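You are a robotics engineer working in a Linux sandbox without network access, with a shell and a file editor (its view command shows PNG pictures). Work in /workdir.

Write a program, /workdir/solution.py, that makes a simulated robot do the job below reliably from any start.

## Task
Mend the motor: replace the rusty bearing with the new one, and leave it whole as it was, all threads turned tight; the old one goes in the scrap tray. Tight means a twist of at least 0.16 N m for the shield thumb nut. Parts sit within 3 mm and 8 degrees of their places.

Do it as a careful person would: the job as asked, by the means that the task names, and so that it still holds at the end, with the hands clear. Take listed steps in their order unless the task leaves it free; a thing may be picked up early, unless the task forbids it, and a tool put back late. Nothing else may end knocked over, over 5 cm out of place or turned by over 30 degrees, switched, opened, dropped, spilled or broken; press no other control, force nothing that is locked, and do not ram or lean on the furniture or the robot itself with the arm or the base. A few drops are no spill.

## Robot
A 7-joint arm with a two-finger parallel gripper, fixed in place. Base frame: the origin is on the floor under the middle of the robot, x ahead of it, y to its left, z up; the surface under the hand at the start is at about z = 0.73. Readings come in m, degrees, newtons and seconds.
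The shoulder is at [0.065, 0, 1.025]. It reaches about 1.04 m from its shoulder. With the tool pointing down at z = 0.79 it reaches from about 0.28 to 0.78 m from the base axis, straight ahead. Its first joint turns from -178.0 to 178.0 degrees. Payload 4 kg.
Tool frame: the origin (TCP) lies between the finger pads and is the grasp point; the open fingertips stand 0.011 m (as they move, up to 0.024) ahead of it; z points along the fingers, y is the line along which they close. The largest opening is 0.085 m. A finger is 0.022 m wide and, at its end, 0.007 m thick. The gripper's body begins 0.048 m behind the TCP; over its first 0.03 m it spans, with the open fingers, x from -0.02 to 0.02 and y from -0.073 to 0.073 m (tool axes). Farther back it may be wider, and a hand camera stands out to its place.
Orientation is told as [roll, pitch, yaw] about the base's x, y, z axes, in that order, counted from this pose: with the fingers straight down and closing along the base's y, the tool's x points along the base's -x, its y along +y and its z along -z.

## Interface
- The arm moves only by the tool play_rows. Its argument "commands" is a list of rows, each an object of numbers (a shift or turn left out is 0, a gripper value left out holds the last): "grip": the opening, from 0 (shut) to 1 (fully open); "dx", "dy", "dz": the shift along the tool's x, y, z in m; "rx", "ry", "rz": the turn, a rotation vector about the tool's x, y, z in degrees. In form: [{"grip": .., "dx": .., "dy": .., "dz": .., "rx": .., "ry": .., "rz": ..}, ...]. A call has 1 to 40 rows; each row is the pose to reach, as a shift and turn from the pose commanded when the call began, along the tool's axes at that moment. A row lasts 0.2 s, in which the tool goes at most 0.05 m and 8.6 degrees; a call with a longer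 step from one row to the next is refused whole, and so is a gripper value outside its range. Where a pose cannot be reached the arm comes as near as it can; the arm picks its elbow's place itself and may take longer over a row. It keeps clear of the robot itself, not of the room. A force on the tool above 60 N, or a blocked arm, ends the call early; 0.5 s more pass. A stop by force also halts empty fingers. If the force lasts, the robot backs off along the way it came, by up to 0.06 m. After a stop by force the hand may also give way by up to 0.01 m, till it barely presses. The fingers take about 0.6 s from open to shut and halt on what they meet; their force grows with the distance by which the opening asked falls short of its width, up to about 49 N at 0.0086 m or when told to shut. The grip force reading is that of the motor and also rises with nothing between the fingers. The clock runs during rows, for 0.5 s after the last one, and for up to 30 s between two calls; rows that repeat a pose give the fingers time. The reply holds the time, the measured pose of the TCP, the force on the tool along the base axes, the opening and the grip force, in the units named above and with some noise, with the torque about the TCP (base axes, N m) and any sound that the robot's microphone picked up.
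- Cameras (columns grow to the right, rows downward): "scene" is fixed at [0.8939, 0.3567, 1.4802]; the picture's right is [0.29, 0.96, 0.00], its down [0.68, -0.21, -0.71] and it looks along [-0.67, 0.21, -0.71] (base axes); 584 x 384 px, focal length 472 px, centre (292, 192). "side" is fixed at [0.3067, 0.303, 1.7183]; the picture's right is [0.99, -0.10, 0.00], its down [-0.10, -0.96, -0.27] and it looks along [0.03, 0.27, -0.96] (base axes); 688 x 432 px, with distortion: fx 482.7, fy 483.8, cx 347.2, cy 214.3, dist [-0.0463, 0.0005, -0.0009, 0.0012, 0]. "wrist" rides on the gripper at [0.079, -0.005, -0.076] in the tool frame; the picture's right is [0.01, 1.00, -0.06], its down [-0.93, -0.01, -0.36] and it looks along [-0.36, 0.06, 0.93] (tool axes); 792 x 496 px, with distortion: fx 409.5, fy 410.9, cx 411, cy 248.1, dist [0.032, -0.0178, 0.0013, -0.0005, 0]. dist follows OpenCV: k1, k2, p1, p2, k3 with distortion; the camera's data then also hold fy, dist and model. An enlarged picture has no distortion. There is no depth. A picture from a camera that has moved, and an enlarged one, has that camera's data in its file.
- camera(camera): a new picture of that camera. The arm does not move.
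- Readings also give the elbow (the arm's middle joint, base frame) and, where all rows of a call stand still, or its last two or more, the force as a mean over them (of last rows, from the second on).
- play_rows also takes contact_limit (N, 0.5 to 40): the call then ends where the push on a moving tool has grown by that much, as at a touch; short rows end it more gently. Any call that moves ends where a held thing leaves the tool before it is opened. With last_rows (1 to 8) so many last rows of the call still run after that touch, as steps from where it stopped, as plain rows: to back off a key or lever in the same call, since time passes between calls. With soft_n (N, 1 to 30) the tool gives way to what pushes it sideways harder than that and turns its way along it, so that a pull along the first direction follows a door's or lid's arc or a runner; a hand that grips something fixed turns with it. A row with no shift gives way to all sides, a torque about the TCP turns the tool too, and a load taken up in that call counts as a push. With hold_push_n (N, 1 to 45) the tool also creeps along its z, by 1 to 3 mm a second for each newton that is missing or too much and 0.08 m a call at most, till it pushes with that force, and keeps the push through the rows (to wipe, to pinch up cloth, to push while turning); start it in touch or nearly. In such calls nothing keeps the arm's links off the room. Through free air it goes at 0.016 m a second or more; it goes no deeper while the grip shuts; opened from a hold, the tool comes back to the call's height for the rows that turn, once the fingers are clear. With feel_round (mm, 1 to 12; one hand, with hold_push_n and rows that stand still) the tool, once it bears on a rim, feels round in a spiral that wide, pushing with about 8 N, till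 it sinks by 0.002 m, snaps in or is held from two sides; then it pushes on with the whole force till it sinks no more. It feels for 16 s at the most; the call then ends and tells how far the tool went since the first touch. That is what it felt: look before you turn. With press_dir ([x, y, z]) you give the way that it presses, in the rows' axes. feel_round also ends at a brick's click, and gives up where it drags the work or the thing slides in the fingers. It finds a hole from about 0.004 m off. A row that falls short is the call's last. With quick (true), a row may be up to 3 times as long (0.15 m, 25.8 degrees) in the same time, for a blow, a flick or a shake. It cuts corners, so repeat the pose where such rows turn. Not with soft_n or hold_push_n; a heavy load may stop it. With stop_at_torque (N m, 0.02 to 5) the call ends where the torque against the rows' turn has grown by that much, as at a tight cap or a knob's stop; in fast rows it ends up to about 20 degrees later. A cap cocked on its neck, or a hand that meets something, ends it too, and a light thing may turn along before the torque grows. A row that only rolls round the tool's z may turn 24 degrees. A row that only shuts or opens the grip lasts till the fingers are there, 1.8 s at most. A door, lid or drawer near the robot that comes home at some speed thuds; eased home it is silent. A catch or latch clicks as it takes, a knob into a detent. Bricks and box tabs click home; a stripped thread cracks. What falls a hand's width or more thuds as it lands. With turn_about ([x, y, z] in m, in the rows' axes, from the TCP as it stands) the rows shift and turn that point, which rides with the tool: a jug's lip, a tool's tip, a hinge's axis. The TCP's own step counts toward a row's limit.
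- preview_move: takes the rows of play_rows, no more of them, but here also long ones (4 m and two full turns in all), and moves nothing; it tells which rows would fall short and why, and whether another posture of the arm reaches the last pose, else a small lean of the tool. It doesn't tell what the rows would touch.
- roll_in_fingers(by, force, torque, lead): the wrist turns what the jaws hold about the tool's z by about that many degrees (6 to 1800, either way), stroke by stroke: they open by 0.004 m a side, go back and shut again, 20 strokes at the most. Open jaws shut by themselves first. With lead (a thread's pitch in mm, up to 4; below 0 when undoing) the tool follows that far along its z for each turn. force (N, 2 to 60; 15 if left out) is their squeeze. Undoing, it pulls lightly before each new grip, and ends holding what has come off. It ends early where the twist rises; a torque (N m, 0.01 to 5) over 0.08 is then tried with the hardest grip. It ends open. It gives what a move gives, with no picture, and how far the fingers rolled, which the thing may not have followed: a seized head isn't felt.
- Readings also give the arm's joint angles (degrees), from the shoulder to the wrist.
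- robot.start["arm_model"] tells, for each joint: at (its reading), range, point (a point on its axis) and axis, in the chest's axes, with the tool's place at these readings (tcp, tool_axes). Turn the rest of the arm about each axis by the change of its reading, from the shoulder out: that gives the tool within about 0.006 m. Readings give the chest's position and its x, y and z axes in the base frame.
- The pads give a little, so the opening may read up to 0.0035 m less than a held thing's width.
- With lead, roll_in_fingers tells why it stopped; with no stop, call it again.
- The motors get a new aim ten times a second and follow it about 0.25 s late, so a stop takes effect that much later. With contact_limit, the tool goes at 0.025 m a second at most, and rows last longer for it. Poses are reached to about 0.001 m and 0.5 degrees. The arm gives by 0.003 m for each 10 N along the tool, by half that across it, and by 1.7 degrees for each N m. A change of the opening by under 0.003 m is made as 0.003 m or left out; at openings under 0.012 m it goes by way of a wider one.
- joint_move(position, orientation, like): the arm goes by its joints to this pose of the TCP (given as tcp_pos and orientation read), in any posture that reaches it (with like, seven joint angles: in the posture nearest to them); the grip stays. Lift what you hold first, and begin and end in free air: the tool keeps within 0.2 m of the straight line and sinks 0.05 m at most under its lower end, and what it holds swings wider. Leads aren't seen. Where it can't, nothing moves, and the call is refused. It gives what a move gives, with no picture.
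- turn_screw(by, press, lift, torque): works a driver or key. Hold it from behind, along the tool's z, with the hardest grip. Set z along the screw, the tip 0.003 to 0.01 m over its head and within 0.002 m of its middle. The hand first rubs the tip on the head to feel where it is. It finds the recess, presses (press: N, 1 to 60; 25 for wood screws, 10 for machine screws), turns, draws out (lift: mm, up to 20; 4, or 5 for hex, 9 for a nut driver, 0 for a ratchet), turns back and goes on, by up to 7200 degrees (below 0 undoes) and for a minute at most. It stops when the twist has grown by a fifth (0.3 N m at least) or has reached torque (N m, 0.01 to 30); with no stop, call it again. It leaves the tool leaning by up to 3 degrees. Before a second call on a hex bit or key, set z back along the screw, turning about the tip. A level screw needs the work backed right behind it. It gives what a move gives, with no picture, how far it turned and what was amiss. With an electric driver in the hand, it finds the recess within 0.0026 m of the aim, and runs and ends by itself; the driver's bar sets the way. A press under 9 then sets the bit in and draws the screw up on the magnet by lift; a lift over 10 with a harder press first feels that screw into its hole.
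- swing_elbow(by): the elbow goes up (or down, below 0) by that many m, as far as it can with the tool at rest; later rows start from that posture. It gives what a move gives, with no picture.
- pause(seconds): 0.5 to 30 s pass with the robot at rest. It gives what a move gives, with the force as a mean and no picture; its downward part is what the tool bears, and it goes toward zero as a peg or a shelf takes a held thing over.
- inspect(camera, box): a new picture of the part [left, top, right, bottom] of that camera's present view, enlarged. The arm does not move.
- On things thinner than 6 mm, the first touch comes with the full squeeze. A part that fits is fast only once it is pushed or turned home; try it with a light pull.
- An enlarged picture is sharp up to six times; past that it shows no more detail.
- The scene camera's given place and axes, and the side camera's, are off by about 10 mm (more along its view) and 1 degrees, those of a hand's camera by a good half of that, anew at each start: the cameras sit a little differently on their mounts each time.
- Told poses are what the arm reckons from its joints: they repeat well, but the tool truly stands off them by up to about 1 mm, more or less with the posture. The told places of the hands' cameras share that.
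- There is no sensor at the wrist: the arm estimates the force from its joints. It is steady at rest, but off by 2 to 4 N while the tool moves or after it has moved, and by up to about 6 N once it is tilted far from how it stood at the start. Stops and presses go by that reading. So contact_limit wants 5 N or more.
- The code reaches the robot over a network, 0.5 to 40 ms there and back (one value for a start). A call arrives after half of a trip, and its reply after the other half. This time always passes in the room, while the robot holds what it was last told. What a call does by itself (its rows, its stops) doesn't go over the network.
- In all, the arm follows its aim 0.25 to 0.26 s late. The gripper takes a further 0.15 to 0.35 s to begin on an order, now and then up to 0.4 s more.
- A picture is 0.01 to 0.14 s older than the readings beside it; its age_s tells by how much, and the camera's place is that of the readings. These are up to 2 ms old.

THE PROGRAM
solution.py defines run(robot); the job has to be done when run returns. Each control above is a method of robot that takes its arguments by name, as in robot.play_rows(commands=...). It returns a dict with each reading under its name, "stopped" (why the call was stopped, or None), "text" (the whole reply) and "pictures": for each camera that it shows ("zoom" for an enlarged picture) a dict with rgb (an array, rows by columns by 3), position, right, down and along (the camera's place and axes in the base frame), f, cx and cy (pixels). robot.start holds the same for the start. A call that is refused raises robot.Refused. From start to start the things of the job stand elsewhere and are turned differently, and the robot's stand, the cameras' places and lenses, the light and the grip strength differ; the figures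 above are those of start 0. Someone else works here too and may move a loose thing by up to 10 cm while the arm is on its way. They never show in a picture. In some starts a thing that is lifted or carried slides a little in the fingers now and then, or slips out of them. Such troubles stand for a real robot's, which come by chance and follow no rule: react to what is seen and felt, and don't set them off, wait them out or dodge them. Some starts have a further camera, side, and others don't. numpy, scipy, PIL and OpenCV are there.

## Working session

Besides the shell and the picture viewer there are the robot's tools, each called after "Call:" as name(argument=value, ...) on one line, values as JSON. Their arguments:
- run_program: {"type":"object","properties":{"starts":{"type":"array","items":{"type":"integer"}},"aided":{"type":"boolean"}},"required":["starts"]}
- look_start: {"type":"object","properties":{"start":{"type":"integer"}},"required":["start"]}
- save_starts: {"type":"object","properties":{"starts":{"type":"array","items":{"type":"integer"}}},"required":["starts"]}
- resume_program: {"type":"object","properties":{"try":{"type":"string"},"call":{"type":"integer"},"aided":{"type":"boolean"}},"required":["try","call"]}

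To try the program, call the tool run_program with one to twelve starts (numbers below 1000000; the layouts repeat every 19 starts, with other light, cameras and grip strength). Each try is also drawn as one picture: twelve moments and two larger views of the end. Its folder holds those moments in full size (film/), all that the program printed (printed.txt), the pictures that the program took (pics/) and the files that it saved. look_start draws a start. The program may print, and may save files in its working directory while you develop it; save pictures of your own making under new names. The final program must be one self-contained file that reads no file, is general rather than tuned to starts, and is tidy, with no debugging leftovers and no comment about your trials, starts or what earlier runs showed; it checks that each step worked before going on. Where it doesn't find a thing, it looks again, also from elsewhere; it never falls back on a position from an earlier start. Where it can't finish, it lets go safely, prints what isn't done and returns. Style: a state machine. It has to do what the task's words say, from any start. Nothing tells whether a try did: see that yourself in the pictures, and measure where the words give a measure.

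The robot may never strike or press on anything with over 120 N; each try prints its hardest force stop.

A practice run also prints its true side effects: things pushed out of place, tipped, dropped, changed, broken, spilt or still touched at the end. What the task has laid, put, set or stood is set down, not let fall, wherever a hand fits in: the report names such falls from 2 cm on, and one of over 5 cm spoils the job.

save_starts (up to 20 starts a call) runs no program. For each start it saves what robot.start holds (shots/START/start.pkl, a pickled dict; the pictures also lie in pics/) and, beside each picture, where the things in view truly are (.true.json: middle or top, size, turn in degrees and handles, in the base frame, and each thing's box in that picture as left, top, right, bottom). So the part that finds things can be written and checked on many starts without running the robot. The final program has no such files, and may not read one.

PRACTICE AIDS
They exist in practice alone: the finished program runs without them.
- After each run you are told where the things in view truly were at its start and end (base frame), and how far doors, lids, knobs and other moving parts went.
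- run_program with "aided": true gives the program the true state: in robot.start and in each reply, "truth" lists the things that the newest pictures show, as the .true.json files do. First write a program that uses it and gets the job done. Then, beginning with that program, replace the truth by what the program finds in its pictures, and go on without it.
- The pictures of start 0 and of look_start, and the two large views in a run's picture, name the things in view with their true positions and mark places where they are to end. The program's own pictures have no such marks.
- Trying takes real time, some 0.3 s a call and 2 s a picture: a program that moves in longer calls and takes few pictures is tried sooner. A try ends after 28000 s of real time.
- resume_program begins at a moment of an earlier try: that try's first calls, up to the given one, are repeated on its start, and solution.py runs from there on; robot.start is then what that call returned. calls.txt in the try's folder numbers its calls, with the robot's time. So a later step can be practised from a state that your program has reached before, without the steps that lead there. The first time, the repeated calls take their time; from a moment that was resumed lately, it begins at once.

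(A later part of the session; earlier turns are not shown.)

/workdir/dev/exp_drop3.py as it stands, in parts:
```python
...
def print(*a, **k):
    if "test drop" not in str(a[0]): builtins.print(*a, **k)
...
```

```bash
cd /workdir && ls && cat build.sh && wc -l src/*.py && python3 - <<'E'
import pickle,glob
rows=[]
for f in glob.glob('shots/*/start.pkl'):
    d=pickle.load(open(f,'rb'))
    j=d.get('joint angles') or d.get('joint_angles')
    rows.append((f.split('/')[1],j,d['tcp_pos']))
for r in sorted(rows,key=lambda r:r[1][0]): print(r)
E
```

```text
__pycache__
build.sh
dev
pics
runs
shots
solution.py
src
start0
#!/bin/bash
# build.sh [final | "<stop expression>"]
cd /workdir
cat src/a_vision.py src/b_arm.py src/c_job.py > solution.py
if [ "$1" != final ]; then cat src/z_debug.py >> solution.py; echo "STOP = lambda s, name: ${1:-False}" >> solution.py; fi
python3 -m py_compile solution.py && wc -l solution.py
  467 src/a_vision.py
  203 src/b_arm.py
  975 src/c_job.py
   59 src/z_debug.py
 1704 total
('29', [-106.4, 23.8, 1.0, 80.3, -0.4, 75.9, -72.7], [-0.0779, -0.4541, 1.0236])
('37', [-86.0, 16.4, 0.3, 81.1, -0.1, 82.4, -93.8], [0.0904, -0.4302, 1.078])
('18', [-62.3, 17.4, 3.9, 83.4, -1.2, 79.2, -113.7], [0.244, -0.3946, 1.058])
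('10', [-51.1, 23.4, 2.6, 84.9, -1.1, 71.7, -126.2], [0.3423, -0.3706, 1.0027])
('1003', [-44.7, 42.0, -94.5, 87.1, 42.1, 95.1, 133.3], [0.459, 0.0277, 1.065])
('1011', [-39.2, 22.7, -81.4, 85.4, 22.5, 90.8, 138.8], [0.4075, 0.1046, 1.1135])
('6', [-34.1, 32.7, -80.0, 79.1, 32.2, 93.8, 138.3], [0.4688, 0.0795, 1.0973])
('15', [-29.6, 24.5, -66.3, 86.0, 22.5, 84.1, 142.9], [0.4483, 0.1025, 1.0711])
('1069', [-20.8, 23.4, -61.9, 87.3, 20.7, 81.8, 137.8], [0.4345, 0.1481, 1.061])
('1006', [-5.9, 18.3, 40.7, 78.7, -11.8, 87.3, -134.3], [0.4184, -0.2411, 1.0973])
('23', [-1.5, 19.6, -39.5, 93.7, 12.9, 71.4, 139.5], [0.4193, 0.1886, 1.0144])
('21', [15.6, 16.5, -21.7, 78.1, 5.9, 86.5, 142.9], [0.4211, 0.2198, 1.101])
('17', [20.3, 26.6, -19.0, 70.7, 8.4, 84.0, 141.6], [0.4784, 0.2583, 1.0608])
('36', [26.4, 26.0, -13.4, 69.3, 5.8, 85.2, 141.0], [0.4662, 0.2795, 1.0692])
('1050', [28.9, 13.6, -9.2, 79.5, 2.2, 87.1, 142.0], [0.3914, 0.2411, 1.1089])
('1145', [29.1, 13.6, -9.2, 79.5, 2.1, 87.1, 141.9], [0.3911, 0.2418, 1.109])
('7', [32.0, 13.4, -6.1, 79.0, 1.4, 87.7, 142.0], [0.3884, 0.2456, 1.1124])
('5', [35.7, 14.5, -7.8, 97.3, 2.1, 68.2, 135.8], [0.3535, 0.2652, 1.0071])
('20', [39.1, 15.5, -5.4, 89.7, 1.5, 74.9, 135.3], [0.3609, 0.2849, 1.0394])
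('1002', [42.9, 15.8, -3.2, 90.3, 0.9, 74.0, 133.8], [0.3513, 0.2968, 1.0338])
('14', [44.2, 18.5, -1.1, 88.0, 0.3, 73.4, 134.7], [0.3665, 0.3089, 1.0251])
('12', [49.1, 11.9, -0.1, 88.0, -0.1, 80.0, 130.7], [0.3176, 0.302, 1.0725])
('4', [51.3, 15.2, -1.8, 82.8, 0.5, 82.0, 127.0], [0.3148, 0.3357, 1.0777])
('1031', [52.3, 17.7, 0.0, 93.5, 0.0, 68.8, 127.7], [0.3165, 0.3342, 1.0028])
('1126', [55.3, 26.2, -2.0, 81.0, 0.9, 72.8, 122.8], [0.3261, 0.4067, 1.0001])
('24', [56.1, 16.4, -0.3, 87.7, 0.1, 75.9, 123.7], [0.2938, 0.3531, 1.0424])
('11', [56.9, 3.7, -0.3, 91.6, 0.0, 84.6, 122.9], [0.2435, 0.2866, 1.1058])
('3', [57.3, 3.6, 0.0, 87.2, 0.0, 89.2, 122.6], [0.2425, 0.2877, 1.131])
('39', [57.9, 20.0, 2.0, 78.3, -0.7, 81.7, 124.2], [0.31, 0.3805, 1.0649])
('1107', [59.8, 16.7, -3.2, 84.2, 0.9, 79.1, 117.2], [0.2593, 0.3801, 1.0594])
('1008', [61.1, 4.2, -0.6, 89.2, 0.1, 86.7, 118.1], [0.2217, 0.303, 1.1164])
('1000', [64.7, 21.9, -1.9, 86.5, 0.7, 71.6, 113.3], [0.2433, 0.4164, 1.0067])
('8', [64.9, 16.7, 0.0, 82.7, 0.0, 80.5, 115.1], [0.2419, 0.3913, 1.0667])
('32', [65.2, 16.9, 0.1, 83.4, 0.0, 79.8, 114.9], [0.2399, 0.3921, 1.0617])
('35', [73.5, 19.1, -0.1, 89.5, 0.0, 71.5, 106.4], [0.1826, 0.4179, 1.0132])
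('34', [74.1, 16.3, 11.7, 78.5, -3.2, 85.5, 117.4], [0.2366, 0.3948, 1.0941])
('26', [75.8, 19.1, -1.5, 84.8, 0.5, 76.1, 102.7], [0.1596, 0.4312, 1.0372])
('19', [76.2, 6.6, -1.7, 92.0, 0.2, 81.3, 102.1], [0.1353, 0.351, 1.086])
('2', [76.4, 19.0, -1.5, 83.8, 0.5, 77.1, 102.1], [0.155, 0.4331, 1.0434])
('33', [77.0, 17.3, -44.3, 92.5, 12.3, 75.2, 56.7], [-0.0785, 0.3675, 1.04])
('13', [77.3, 18.0, 0.2, 78.1, 0.0, 83.8, 102.8], [0.1577, 0.4324, 1.0817])
('1', [80.0, 33.5, -79.5, 86.6, 32.9, 87.0, 20.6], [-0.1868, 0.327, 1.0574])
('1007', [81.0, 20.1, -3.0, 83.9, 1.0, 76.0, 95.9], [0.1127, 0.446, 1.0351])
('28', [82.0, 12.5, -31.1, 82.7, 6.4, 86.5, 67.0], [-0.0502, 0.3728, 1.1086])
('27', [84.6, 13.0, -24.8, 92.8, 5.6, 75.5, 69.7], [-0.0371, 0.3741, 1.0474])
('1001', [84.6, 7.4, -1.0, 88.1, 0.1, 84.5, 94.4], [0.0879, 0.366, 1.1023])
('31', [86.1, 20.4, -1.0, 83.1, 0.3, 76.5, 92.9], [0.0834, 0.4522, 1.0363])
('0', [88.6, 8.1, 0.1, 91.3, 0.0, 80.4, 91.5], [0.0682, 0.3703, 1.0803])
('1010', [88.6, 8.3, -0.5, 91.7, 0.1, 80.0, 90.8], [0.0648, 0.3704, 1.077])
('9', [89.3, 8.0, 0.0, 87.7, 0.0, 84.3, 90.7], [0.0627, 0.3713, 1.101])
('25', [89.7, 20.7, -0.8, 81.1, 0.2, 78.2, 89.5], [0.0563, 0.4559, 1.0447])
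('16', [91.8, 18.2, -11.8, 77.8, 3.6, 84.4, 76.6], [-0.0173, 0.4329, 1.0853])
('1088', [92.6, 9.2, -0.7, 92.3, 0.1, 78.4, 86.7], [0.0376, 0.3749, 1.0675])
('30', [92.6, 10.3, -11.6, 85.6, 2.1, 84.3, 75.8], [-0.021, 0.3757, 1.0988])
('1012', [94.0, 26.6, -23.2, 82.1, 10.6, 73.4, 62.1], [-0.0945, 0.4495, 1.0039])
('1004', [96.5, 9.3, -0.2, 89.5, 0.0, 81.2, 83.3], [0.0148, 0.3757, 1.0823])
('22', [109.2, -34.4, 66.7, 93.5, 31.8, 99.9, 139.3], [0.3762, -0.0107, 1.1234])
('1005', [121.5, -30.8, 81.2, 88.1, 30.6, 96.1, 141.8], [0.4214, 0.024, 1.1167])
('1009', [127.5, -51.2, 74.6, 93.8, 49.7, 99.5, 129.8], [0.46, -0.0107, 1.04])
```

```bash
cd /workdir && cat src/c_job.py | head -520
```

```text
# ---------------------------------------------------------------- the job

BENCH_Z = 0.74  # rough height of the work; the true one is measured
BOARD = 0.0115  # thickness of the board that the work stands on
TRAY_RADIUS, TRAY_RIM, TRAY_FLOOR = 0.065, 0.021, 0.004
TRAY_WALLS = repeated(chain((48, -38.5, 0), (48, 38.5, 0), (-48, 38.5, 0), gap=8), 2)[:, :3]  # mm
STROKE, PITCH = 120, 1 * MM  # a wider stroke would swing the knuckles into the shaft
SHORT_ROLL, LONG_ROLL = 25, 85  # degrees; past a quarter turn the motor's two ends could be mistaken
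TIGHTENING = 0.3  # N m; much more would turn the whole motor
PRESSING, NUDGING = 50.0, 10.0  # N
CELL = 4 * MM  # of the map of the bench
TRIES, MOST_STEPS = 6, 200
TURNS = np.array(sorted(range(-180, 180, 10), key=abs))
WIDE = (SHIELD, FAN)  # in the hand, these hide the motor from the camera


class Place(Enum):
    MOTOR = auto()
    HAND = auto()
    BENCH = auto()
    TRAY = auto()


class State(Enum):
    FIND_MOTOR = auto()
    CALIBRATE = auto()
    SURVEY = auto()
    CHOOSE = auto()
    TAKE_OFF = auto()
    PARK = auto()
    DISCARD = auto()
    FETCH = auto()
    TURN_UP = auto()
    MOUNT = auto()
    SECURE = auto()
    INSPECT = auto()
    ALIGN_FAN = auto()
    RECOVER = auto()
    GIVE_UP = auto()
    END = auto()


@dataclass(eq=False)
class Part:
    name: str
    shape: Shape
    x: float = 0.0            # where its seat lies along the motor's x, mm
    pin: float = SHAFT_TOP    # height of the shaft or stud that it goes on, mm
    warm: bool = False        # in colour
    place: Place = Place.MOTOR
    secured: bool = True      # known to sit home and fast
    astray: bool = False      # it fell or is in the way, and has to be set down anew
    twist: float = 0.0        # its heading on the motor, degrees
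    pose: Pose = None         # where it was last known to be
    spot: np.ndarray = None   # where it waits on the bench

    def colour_fits(self, view, pose):
        """The two ranges overlap, since the light may have any cast."""
        low, high = (0.07, 1) if self.warm else (-1, 0.14)
        return self.shape in WIDE or low < warmth(view, pose) < high


@dataclass
class Hold:
    """How a part sits in the hand, in tool axes, and how the camera saw it when it was gripped."""
    foot: np.ndarray
    axes: np.ndarray
    seen: tuple = None
    true: bool = True  # it has not slid far enough to want a new grip


class Repair:
    """Each state is the method of its name, and returns the next state."""

    def __init__(self, robot):
        self.robot, self.arm = robot, Arm(robot)
        self.old = Part("rusty bearing", BEARING, warm=True)
        self.new = Part("new bearing", BEARING, place=Place.BENCH, secured=False)
        self.shield, self.fan, self.cap = Part("shield", SHIELD), Part("fan", FAN), Part("cap", CAP)
        self.nuts = [Part("first nut", NUT, -STUD_X, STUD_TOP, warm=True),
                     Part("second nut", NUT, STUD_X, STUD_TOP, warm=True)]
        self.stack = [self.new, self.shield, *self.nuts, self.fan, self.cap]
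        self.part = self.hold = self.motor = self.tray = self.cells = self.room = None
        self.setbacks = Counter()

    def run(self):
        state, steps = State.FIND_MOTOR, 0
        while state is not State.END:
            steps += 1
            if steps > MOST_STEPS:
                state = State.GIVE_UP
            try:
                state = getattr(self, state.name.lower())()
            except (Setback, self.robot.Refused, ValueError, LookupError) as trouble:
                print(f"{state.name}, {self.part.name if self.part else 'motor'}: {trouble}")
                self.setbacks[state, self.part] += 1
                if state is State.GIVE_UP:
                    return
                state = State.RECOVER if self.setbacks[state, self.part] < TRIES else State.GIVE_UP

    # ------------------------------------------------------------ states

    def find_motor(self):
        """Looks down on one likely place after another till the wrist camera sees the fan."""
        self.arm.grip(FULL_OPENING)
        self.arm.rise(BENCH_Z + 0.29)
        swing = np.clip(azimuth(self.arm.at), -70, 70) - azimuth(self.arm.at)  # off the post beside the arm
        self.arm.shift((spin(swing) - np.eye(3)) @ (self.arm.at - SHOULDER))
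        roll = math.copysign(110, self.arm.joints[6])
        for place in self.likely_places():
            axes = hand_axes(place, azimuth(place) + roll, standoff=0.22)
            self.arm.glide(place - 0.22 * axes[:, 2], axes)
            fan = recognise(self.arm.view(), FAN, Pose(place), 0.22,
                            sizes=np.geomspace(0.8, 1.25, 9), size=0.05)
            if fan:
                self.motor = Pose(at_height(fan.at, BENCH_Z), fan.yaw, fan.size)
                return State.CALIBRATE
        raise Setback("it is not to be seen")

    def calibrate(self):
        """Solves the motor's pose and size and the camera's mount from views and one touch."""
        arm, motor, views = self.arm, self.motor, []
        crown = joined(self.seated(FAN), self.seated(CAP))
        side = math.copysign(1, wrap(heading_of(arm.axes) - azimuth(motor.at)))
        for height, roll, aside in ((0.26, 110, 0.08), (0.21, 110, -0.06), (0.21, 20, 0),
                                    (0.26, -70, 0.08), (0.22, -70, -0.07), (0.195, -70, 0)):
            heading = azimuth(motor.at) + side * roll
            at = at_height(motor.at, BENCH_Z + height) + spin(heading) @ [0, aside, 0]
            arm.glide(at, hand_axes(at, heading))
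            view = arm.view()
            fan = recognise(view, FAN, replace(motor, at=motor.point([0, 0, FAN.seat])), 0.04,
                            sizes=np.geomspace(0.8, 1.25, 9), size=0.05)
            if not fan:
                raise Setback("it went out of sight")
            views.append((arm.close_up(view, joined(crown, PLATE), motor), fan))
        motor = triangulate(views, motor)
        views = [view for view, _ in views]
        motor = fit(views, crown, motor, 3 * MM, z=0.01, yaw=5, size=0.05, mount=True)
        yaw = plate_heading(views, motor, azimuth(motor.at) - 15)
        self.fan.twist = wrap(motor.yaw - yaw, FAN.period)
        edges = joined(moved(crown, yaw=self.fan.twist), PLATE)
        self.motor = fit(views, edges, replace(motor, yaw=yaw), 2 * MM,
                         z=0.01, yaw=2, size=0.02, mount=True)
        arm.grip(CAP.straddle * self.mm)
        self.hover(self.motor.at, BENCH_Z + 0.19 - self.floor)
        if not arm.feel(-0.075 * UP, 2 * MM):
            raise Setback("the cap is not where it was seen")
        top = arm.at[2] - fingertip(arm.width)
        arm.rise(BENCH_Z + 0.19)
        error = top - self.motor.point([0, 0, MOTOR_HEIGHT])[2]
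        for view in views:
            view.correct(view.error + np.r_[error * UP @ views[-1].told_axes, 0, 0, 0])
        summit = fit(views, moved(edges, [0, 0, -MOTOR_HEIGHT]),
                     replace(self.motor, at=at_height(self.motor.at, top)), 2 * MM,
                     yaw=2, size=0.02, mount=True)
        self.motor = replace(summit, at=summit.point([0, 0, -MOTOR_HEIGHT]))
        if min(view.support(edges, self.motor) for view in views) < 0.4:
            raise Setback("its pictures do not agree")
        arm.camera_error = views[0].error
        return State.CHOOSE

    def survey(self):
        """Sees where the loose things stand now, and finds bare bench for the parts still to come off."""
        arm, bare = self.arm, False
        arm.grip(FULL_OPENING)
        for x in (-200, 265):
            middle = self.motor.point([x, 0, 0])
            self.hover(middle, 0.26)
            view = arm.view()
            colours, valid, self.cells = view.from_above(self.motor.at, 0.5, CELL)
            shares = tint(cv2.GaussianBlur(colours, (0, 0), 0.7))
            usual = np.median(shares[valid & (abs(apart(self.cells, self.motor.at) - 0.15) < 0.04)], axis=0)
            bare = bare | valid & (np.linalg.norm(shares - usual, axis=-1) < 0.03)
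            self.tray = find_tray(view, middle + TRAY_RIM * UP) or self.tray
            for part in (p for p in self.stack if p.place is Place.BENCH):
                place, radius = (part.pose.at, 0.12) if part.pose else (middle, 0.25)
                if apart(place, middle) < 0.25:
                    part.pose = self.spot_on_bench(view, part, place, radius) or part.pose
        if self.room is None:
            bare |= apart(self.cells, self.motor.at) < MOTOR_RADIUS * self.mm
            labels, _ = ndimage.label(ndimage.median_filter(bare, 3))
            bare = labels == labels[len(bare) // 2, len(bare) // 2]
            self.room = CELL * (ndimage.distance_transform_edt(bare) - ndimage.distance_transform_edt(~bare))
        if not self.tray:
            self.locate_tray()
        if not self.new.pose and not self.locate(self.new):
            raise Setback("the new bearing is not to be seen")
        waiting = [p for p in (self.fan, self.shield, self.cap, *self.nuts) if p.place is Place.MOTOR]
        for part in waiting:
            part.spot = None
        for part in waiting:
            part.spot = self.free_spot(part)
        return State.TAKE_OFF

    def choose(self):
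        """Strips the motor from the top till the old bearing is scrapped, then builds it up."""
        if self.strays():
            self.part = min(self.strays(), key=lambda p: self.setbacks[State.FETCH, p])
            return State.FETCH
        if self.old.place is not Place.TRAY:
            self.part = next((p for p in reversed(self.stack) if p.place is Place.MOTOR), self.old)
            if self.part is not self.old:
                return State.SURVEY
            return State.TAKE_OFF if self.part.place is Place.MOTOR else State.FETCH
        self.part = next((p for p in self.stack if not p.secured), None)
        if not self.part:
            return State.INSPECT
        if self.part.place is not Place.MOTOR:
            return State.FETCH
        return State.TAKE_OFF if self.setbacks[State.SECURE, self.part] == 2 else State.SECURE

    def take_off(self):
        part, shape = self.part, self.part.shape
        self.arm.grip(self.opening(shape))
        self.locate_motor()
        part.pose = self.seat(part)
        if not part.secured:
            self.feel_for(part)
            self.arm.shift(5 * MM * UP)
            self.arm.grip(self.opening(shape))
        part.secured = False
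        if shape is NUT:
            self.unscrew(part)
        else:
            leaning_out = (azimuth(self.motor.at), 25)  # so the shoulder has strength left to pull
            self.grasp(part, *(leaning_out if shape is CAP else (self.motor.yaw, 0)))
            self.measure_hold()
            free = self.motor.point([0, 0, SHAFT_TOP + 1])[2] + self.hold.foot[2]
            if not self.slide(free):
                raise Setback("it does not come off")
        part.place = Place.HAND
        self.arm.rise(self.clear_height())
        self.check_grip()
        return self.onward(State.PARK)

    def park(self):
        part = self.part
        if part.spot is None:
            part.spot = self.free_spot(part)
        pose = Pose(part.spot, self.motor.yaw + part.twist, self.motor.size)
        headings = self.motor.yaw + 70 * max(self.setbacks[State.PARK, part] - 1, 0) + TURNS
        ways = {heading: self.hand_for(pose, heading) for heading in headings}
        if not self.set_down(pose, self.roomiest(part, ways)):
            self.room = np.minimum(self.room, apart(self.cells, part.spot) - 0.03)
            part.spot = None
            raise Setback("it does not come to stand")
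        self.arm.rise(self.floor + 0.1)
        if not self.spot_on_bench(self.arm.view(), part, part.pose.at, 0.02):
            raise Setback("it does not stand where it was put")
        return State.CHOOSE

    def discard(self):
        self.locate_tray()
        bearing = azimuth(self.tray.at)
        if not self.set_down(Pose(at_height(self.tray.at, self.floor + TRAY_FLOOR), 0, self.motor.size),
                             bearing + wrap(self.tray.yaw + 90 - bearing, 180)):
            raise Setback("it does not come to lie in the tray")
        if not self.is_scrapped():
            raise Setback("it does not show in the tray")
        return State.CHOOSE

    def fetch(self):
        part = self.part
        self.arm.grip(self.opening(part.shape))
        if part is self.old and self.is_scrapped():
            return State.CHOOSE
        if part.shape in WIDE and not part.astray:
            self.locate_motor()
        fan_on, failures = self.fan.place is Place.MOTOR, self.setbacks[State.FETCH, part]
        if (fan_on and part.astray and failures > 2) or not self.locate(part):
            if fan_on:  # the blades may hide or cover it
                part.astray, self.part = True, self.fan
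                return State.SURVEY
            if failures == 2:  # it may lie under the fan on the bench
                part.pose = replace(part.pose, at=self.fan.pose.at)
                self.make_room(part)
            raise Setback("it is not to be seen")
        self.grasp(part, *self.best_grip(part))
        part.astray |= not part.pose.upright()
        if not part.astray:
            self.measure_hold()
        if not self.hold.true:
            raise Setback("it is not where it was seen")
        part.place = Place.HAND
        self.arm.rise(self.clear_height())
        self.check_grip()
        return self.onward(State.PARK if part.astray else State.MOUNT)

    def turn_up(self):
        """Sets a fallen part down with the hand tipped far over, which gives it a quarter turn."""
        arm, part = self.arm, self.part
        costs = {heading: self.spot_costs(part, fingers_down(heading, 60))
                 + self.spot_costs(part, fingers_down(heading, -10)) for heading in range(0, 360, 30)}
        heading = min(costs, key=lambda h: costs[h].min())
        spot, axes = self.cheapest(costs[heading]), fingers_down(heading, 60)
        at = spot + 0.012 * UP - 0.02 * axes[:, 2]
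        self.travel(at + 0.04 * UP, axes)
        if abs(arm.touch_down(at[2])) > LEEWAY:
            raise Setback("it does not come to stand")
        part.pose, part.place, self.hold = Pose(spot, 0, self.motor.size), Place.BENCH, None
        arm.grip(self.opening(part.shape))
        arm.rise(self.clear_height())
        return State.CHOOSE

    def mount(self):
        """Lowers the part over its shaft or stud, trying round about where it catches."""
        arm, part, shape = self.arm, self.part, self.part.shape
        if shape not in WIDE:
            self.locate_motor()
        seat = self.seat(part)
        slack = 1.8 * MM if shape is BEARING else 3 * MM
        heading = self.motor.yaw + (STROKE / 2 if shape is NUT else 0)
        goal = replace(seat, at=self.motor.point([part.x, 0, shape.perch]))
        at = self.bring_over(goal, heading, (part.pin - shape.perch) * self.mm + 0.015)
        if not self.hold.true:
            raise Setback("it has slid in the fingers")
        arm.snapped = False
        for offset in self.offsets():
            if offset.any():
                arm.shift(2 * MM * UP)
                arm.shift(at_height(at + offset, arm.aim[2]) - arm.aim)
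            high = arm.touch_down(at[2])
            self.check_grip()
            if high < slack:
                break
        if high >= slack or high < -5 * MM and shape is not BEARING:
            raise Setback("it does not go on")
        if shape is BEARING:
            self.slide(at[2] + (shape.seat - shape.perch) * self.mm + MM)
        arm.grip(self.opening(shape))
        part.place, part.pose, part.spot, self.hold = Place.MOTOR, goal, None, None
        return State.SECURE

    def secure(self):
        """Screws or presses the part home, and proves that by the height of its top."""
        part, shape = self.part, self.part.shape
        if shape is NUT:
            self.screw_on(part)
            self.tighten(part)
        high = self.feel_for(part)
        if shape in (BEARING, CAP):
            high -= self.arm.press(PRESSING)
        elif shape in WIDE and high > MM:
            high -= self.arm.press(NUDGING)
        self.arm.rise(self.clear_height())
        if not -1.5 * MM < high < (0.6 * MM if shape is CAP and not self.arm.snapped else 1.5 * MM):
            raise Setback("it does not sit home")
        part.secured = True
        return State.CHOOSE

    def inspect(self):
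        self.arm.grip(FULL_OPENING)
        if not self.is_scrapped():
            raise Setback("the rusty bearing does not show in the tray")
        self.locate_motor()
        if abs(self.fan_drift()) > 4:
            return State.ALIGN_FAN
        self.hover(self.motor.at, 0.25)
        print("The motor is mended.")
        return State.END

    def align_fan(self):
        """Turns the fan, which spins freely on its shaft, back to the heading that it had."""
        self.part = fan = self.fan
        fan.pose = replace(self.seat(fan), yaw=fan.pose.yaw)
        self.arm.grip(self.opening(FAN))
        self.grasp(fan, self.motor.yaw, 0)
        self.arm.twirl([(0, self.fan_drift() * f, None) for f in np.linspace(0.1, 1, 10)])
        self.hold = None
        self.arm.grip(self.opening(FAN))
        self.arm.rise(self.clear_height())
        return State.INSPECT

    def recover(self):
        """Gets the hand clear. A part still held is set down; a lost one is looked for."""
        if not self.arm.camera_error.any():
            return State.FIND_MOTOR
        arm, part = self.arm, self.part or self.old
        arm.relax()
        if part.place is Place.HAND and self.hold and self.is_gripped():
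            arm.get_clear(self.clear_height())
            return self.onward(State.PARK)
        self.hold = None
        arm.grip(self.opening(part.shape))
        arm.get_clear(self.clear_height())
        if part.place is Place.HAND:
            self.lose(part)
            if part.shape in (BEARING, CAP) and apart(arm.at, self.motor.at) < 0.01:
                part.place, part.astray = Place.MOTOR, False  # the shaft may have caught it
        elif part.place is Place.MOTOR and not part.secured:
            with suppress(Setback):
                self.locate_motor()
        return State.CHOOSE

    def give_up(self):
        """Tells what is left to do, sets down what the hand holds and gets clear."""
        undone = [f"the {p.name} is not in place" for p in self.stack if not p.secured]
        if self.old.place is not Place.TRAY:
            undone.append("the rusty bearing is not in the tray")
        print("Not done:", "; ".join(undone) or "the last check")
        self.recover()
        if self.hold:
            self.hover(self.free_spot(self.part))
            self.arm.touch_down(self.floor + self.hold.foot[2])
            self.arm.grip(self.opening(self.part.shape))
            self.arm.rise(self.clear_height())
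        return State.END

    def onward(self, usual):
        """The state that deals with the part in the hand."""
        if not self.part.pose.upright():
            return State.TURN_UP
        return State.DISCARD if self.part is self.old else usual

    # ------------------------------------------------------------ the model of the bench

    @property
    def mm(self):
        """A millimetre of the shapes, in m."""
        return MM * self.motor.size

    @property
    def floor(self):
        return self.motor.at[2]

    @staticmethod
    def seated(shape, twist=0.0):
        return moved(joined(shape.face, shape.detail), [0, 0, shape.seat], twist)

    def seat(self, part):
        return Pose(self.motor.point([part.x, 0, part.shape.seat]),
                    self.motor.yaw + part.twist, self.motor.size)

    def fan_drift(self):
        """How far the fan has spun since it was mounted; the motor's heading is read from its blades."""
        return wrap(self.seat(self.fan).yaw - self.fan.pose.yaw, FAN.period)

    def opening(self, shape):
        return shape.waist * self.mm + 0.012

    def strays(self):
        return [p for p in (*self.stack, self.old) if p.astray]

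    def lose(self, part):
        """Notes that a part has fallen somewhere under the hand."""
        part.place, part.astray, part.spot = Place.BENCH, True, None
        part.pose = Pose(at_height(self.arm.at, self.floor), part.pose.yaw, self.motor.size)

    def make_room(self, part):
        """Frees all spots and marks the loose parts close to this one to be moved; True if any are."""
        close = [p for p in self.stack if p is not part and p.place is Place.BENCH and not p.astray
                 and apart(p.pose.at, part.pose.at) < (p.shape.radius + part.shape.radius + 22) * self.mm]
        for other in self.stack:
            other.astray, other.spot = other.astray or other in close, None
        return bool(close)

    def motor_shape(self):
        """How the motor looks from above with the parts that are on it now."""
        top = self.seated(CAP) if self.cap.place is Place.MOTOR else SHAFT
        for part in (self.fan, self.shield):
            if part.place is Place.MOTOR:
                return replace(part.shape, face=moved(part.shape.face, [0, 0, part.shape.seat], part.twist),
                               detail=joined(PLATE, top, moved(part.shape.detail, [0, 0, part.shape.seat])))
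        return replace(SHIELD, face=HOUSING, detail=joined(PLATE, top, STUDS))

    def obstacles(self, but):
        """Everything on the bench, or due to stand there, but one part: (foot, radius, height).

        For a part that is to be picked up from among them, motor and tray are given more exactly.
        """
        exact = but.place is Place.BENCH
        pillars = [(x, y, 40, 5) for x in (-52, 52) for y in (-34, 34)]
        if exact:
            pillars += [(0, 0, 47, 61), (0, 0, 6, SHAFT_TOP)]
            pillars += [(0, 0, 21, 76)] * (self.shield.place is Place.MOTOR)
            pillars += [(0, 0, FAN.radius, 97), (0, 0, 19, 114)] * (self.fan.place is Place.MOTOR)
            pillars += [(nut.x, 0, 11, 77 if nut.place is Place.MOTOR else 68) for nut in self.nuts]
        else:
            pillars += [(0, 0, FAN.radius, MOTOR_HEIGHT)]
        things = [(self.motor.point([x, y, 0]), r * self.mm, h * self.mm) for x, y, r, h in pillars]
        if self.tray and exact:
            things += [(at, 4 * MM, TRAY_RIM) for at in self.tray.point(TRAY_WALLS)]
        elif self.tray:
            things.append((self.tray.at, TRAY_RADIUS, TRAY_RIM))
        for part in (*self.stack, self.old):
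            at = part.pose.at if part.place in (Place.BENCH, Place.TRAY) and part.pose else part.spot
            if part is not but and at is not None:
                things.append((at, part.shape.radius * self.mm, part.shape.height * self.mm))
        return things

    def hand_room(self, part, at, axes):
        """The least gap between other things and the hand at this pose, opened for the part."""
        half, lowest = self.opening(part.shape) / 2, min(at[..., 2].min() - 0.024 - self.floor, 0.01)
        things = [thing for thing in self.obstacles(part) if thing[2] > lowest]
        pieces = [(0, half + 0.005, 0.01, 0.012), (0, half + 0.02, -0.024, 0.016),
                  (0, 0.055, -0.053, 0.02), (0.079, 0.025, -0.073, 0.025),
                  (0, 0, -0.12, 0.04), (0, 0, -0.2, 0.05), (0, 0, -0.3, 0.06)]
        balls = [(at + axes @ [x, side, z], girth) for x, y, z, girth in pieces for side in {-y, y}]
        return np.min([np.maximum(apart(ball, foot) - radius, ball[..., 2] - self.floor - height) - girth
                       for ball, girth in balls for foot, radius, height in things], axis=0)

    def room_at(self, points):
        """How far the points lie inside the bare part of the bench."""
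        index = np.clip(np.round((points - self.cells[0, 0]) / CELL), 0, len(self.room) - 1).astype(int)
        return self.room[index[..., 1], index[..., 0]]

    def spot_costs(self, part, axes):
        """How ill each cell suits for setting the part down with the hand in these axes."""
        radius, along = part.shape.radius * self.mm, axes[:, 2]
        at = self.cells + part.shape.tips * self.mm * UP - 0.023 * along
        gaps = [apart(self.cells, foot) - r - radius for foot, r, _ in self.obstacles(part)]
        gaps += [self.room - max(radius / 2, 0.02), self.room_at(at - 0.1 * along) + 0.05,
                 self.hand_room(part, at, axes)]
        unsure = [p.pose.at for p in self.strays() if p is not part]  # these get five times the berth
        gaps += [(apart(self.cells, place) - radius) / 5 for place in unsure]
        carrying = 1 if part.shape in WIDE or part.astray else 4  # a small part that falls may roll far
        cost = (carrying * apart(self.cells, self.motor.at) + 0.5 * apart(self.cells, SHOULDER)
                - 50 * np.minimum(np.min(gaps, axis=0), 0.018))
```

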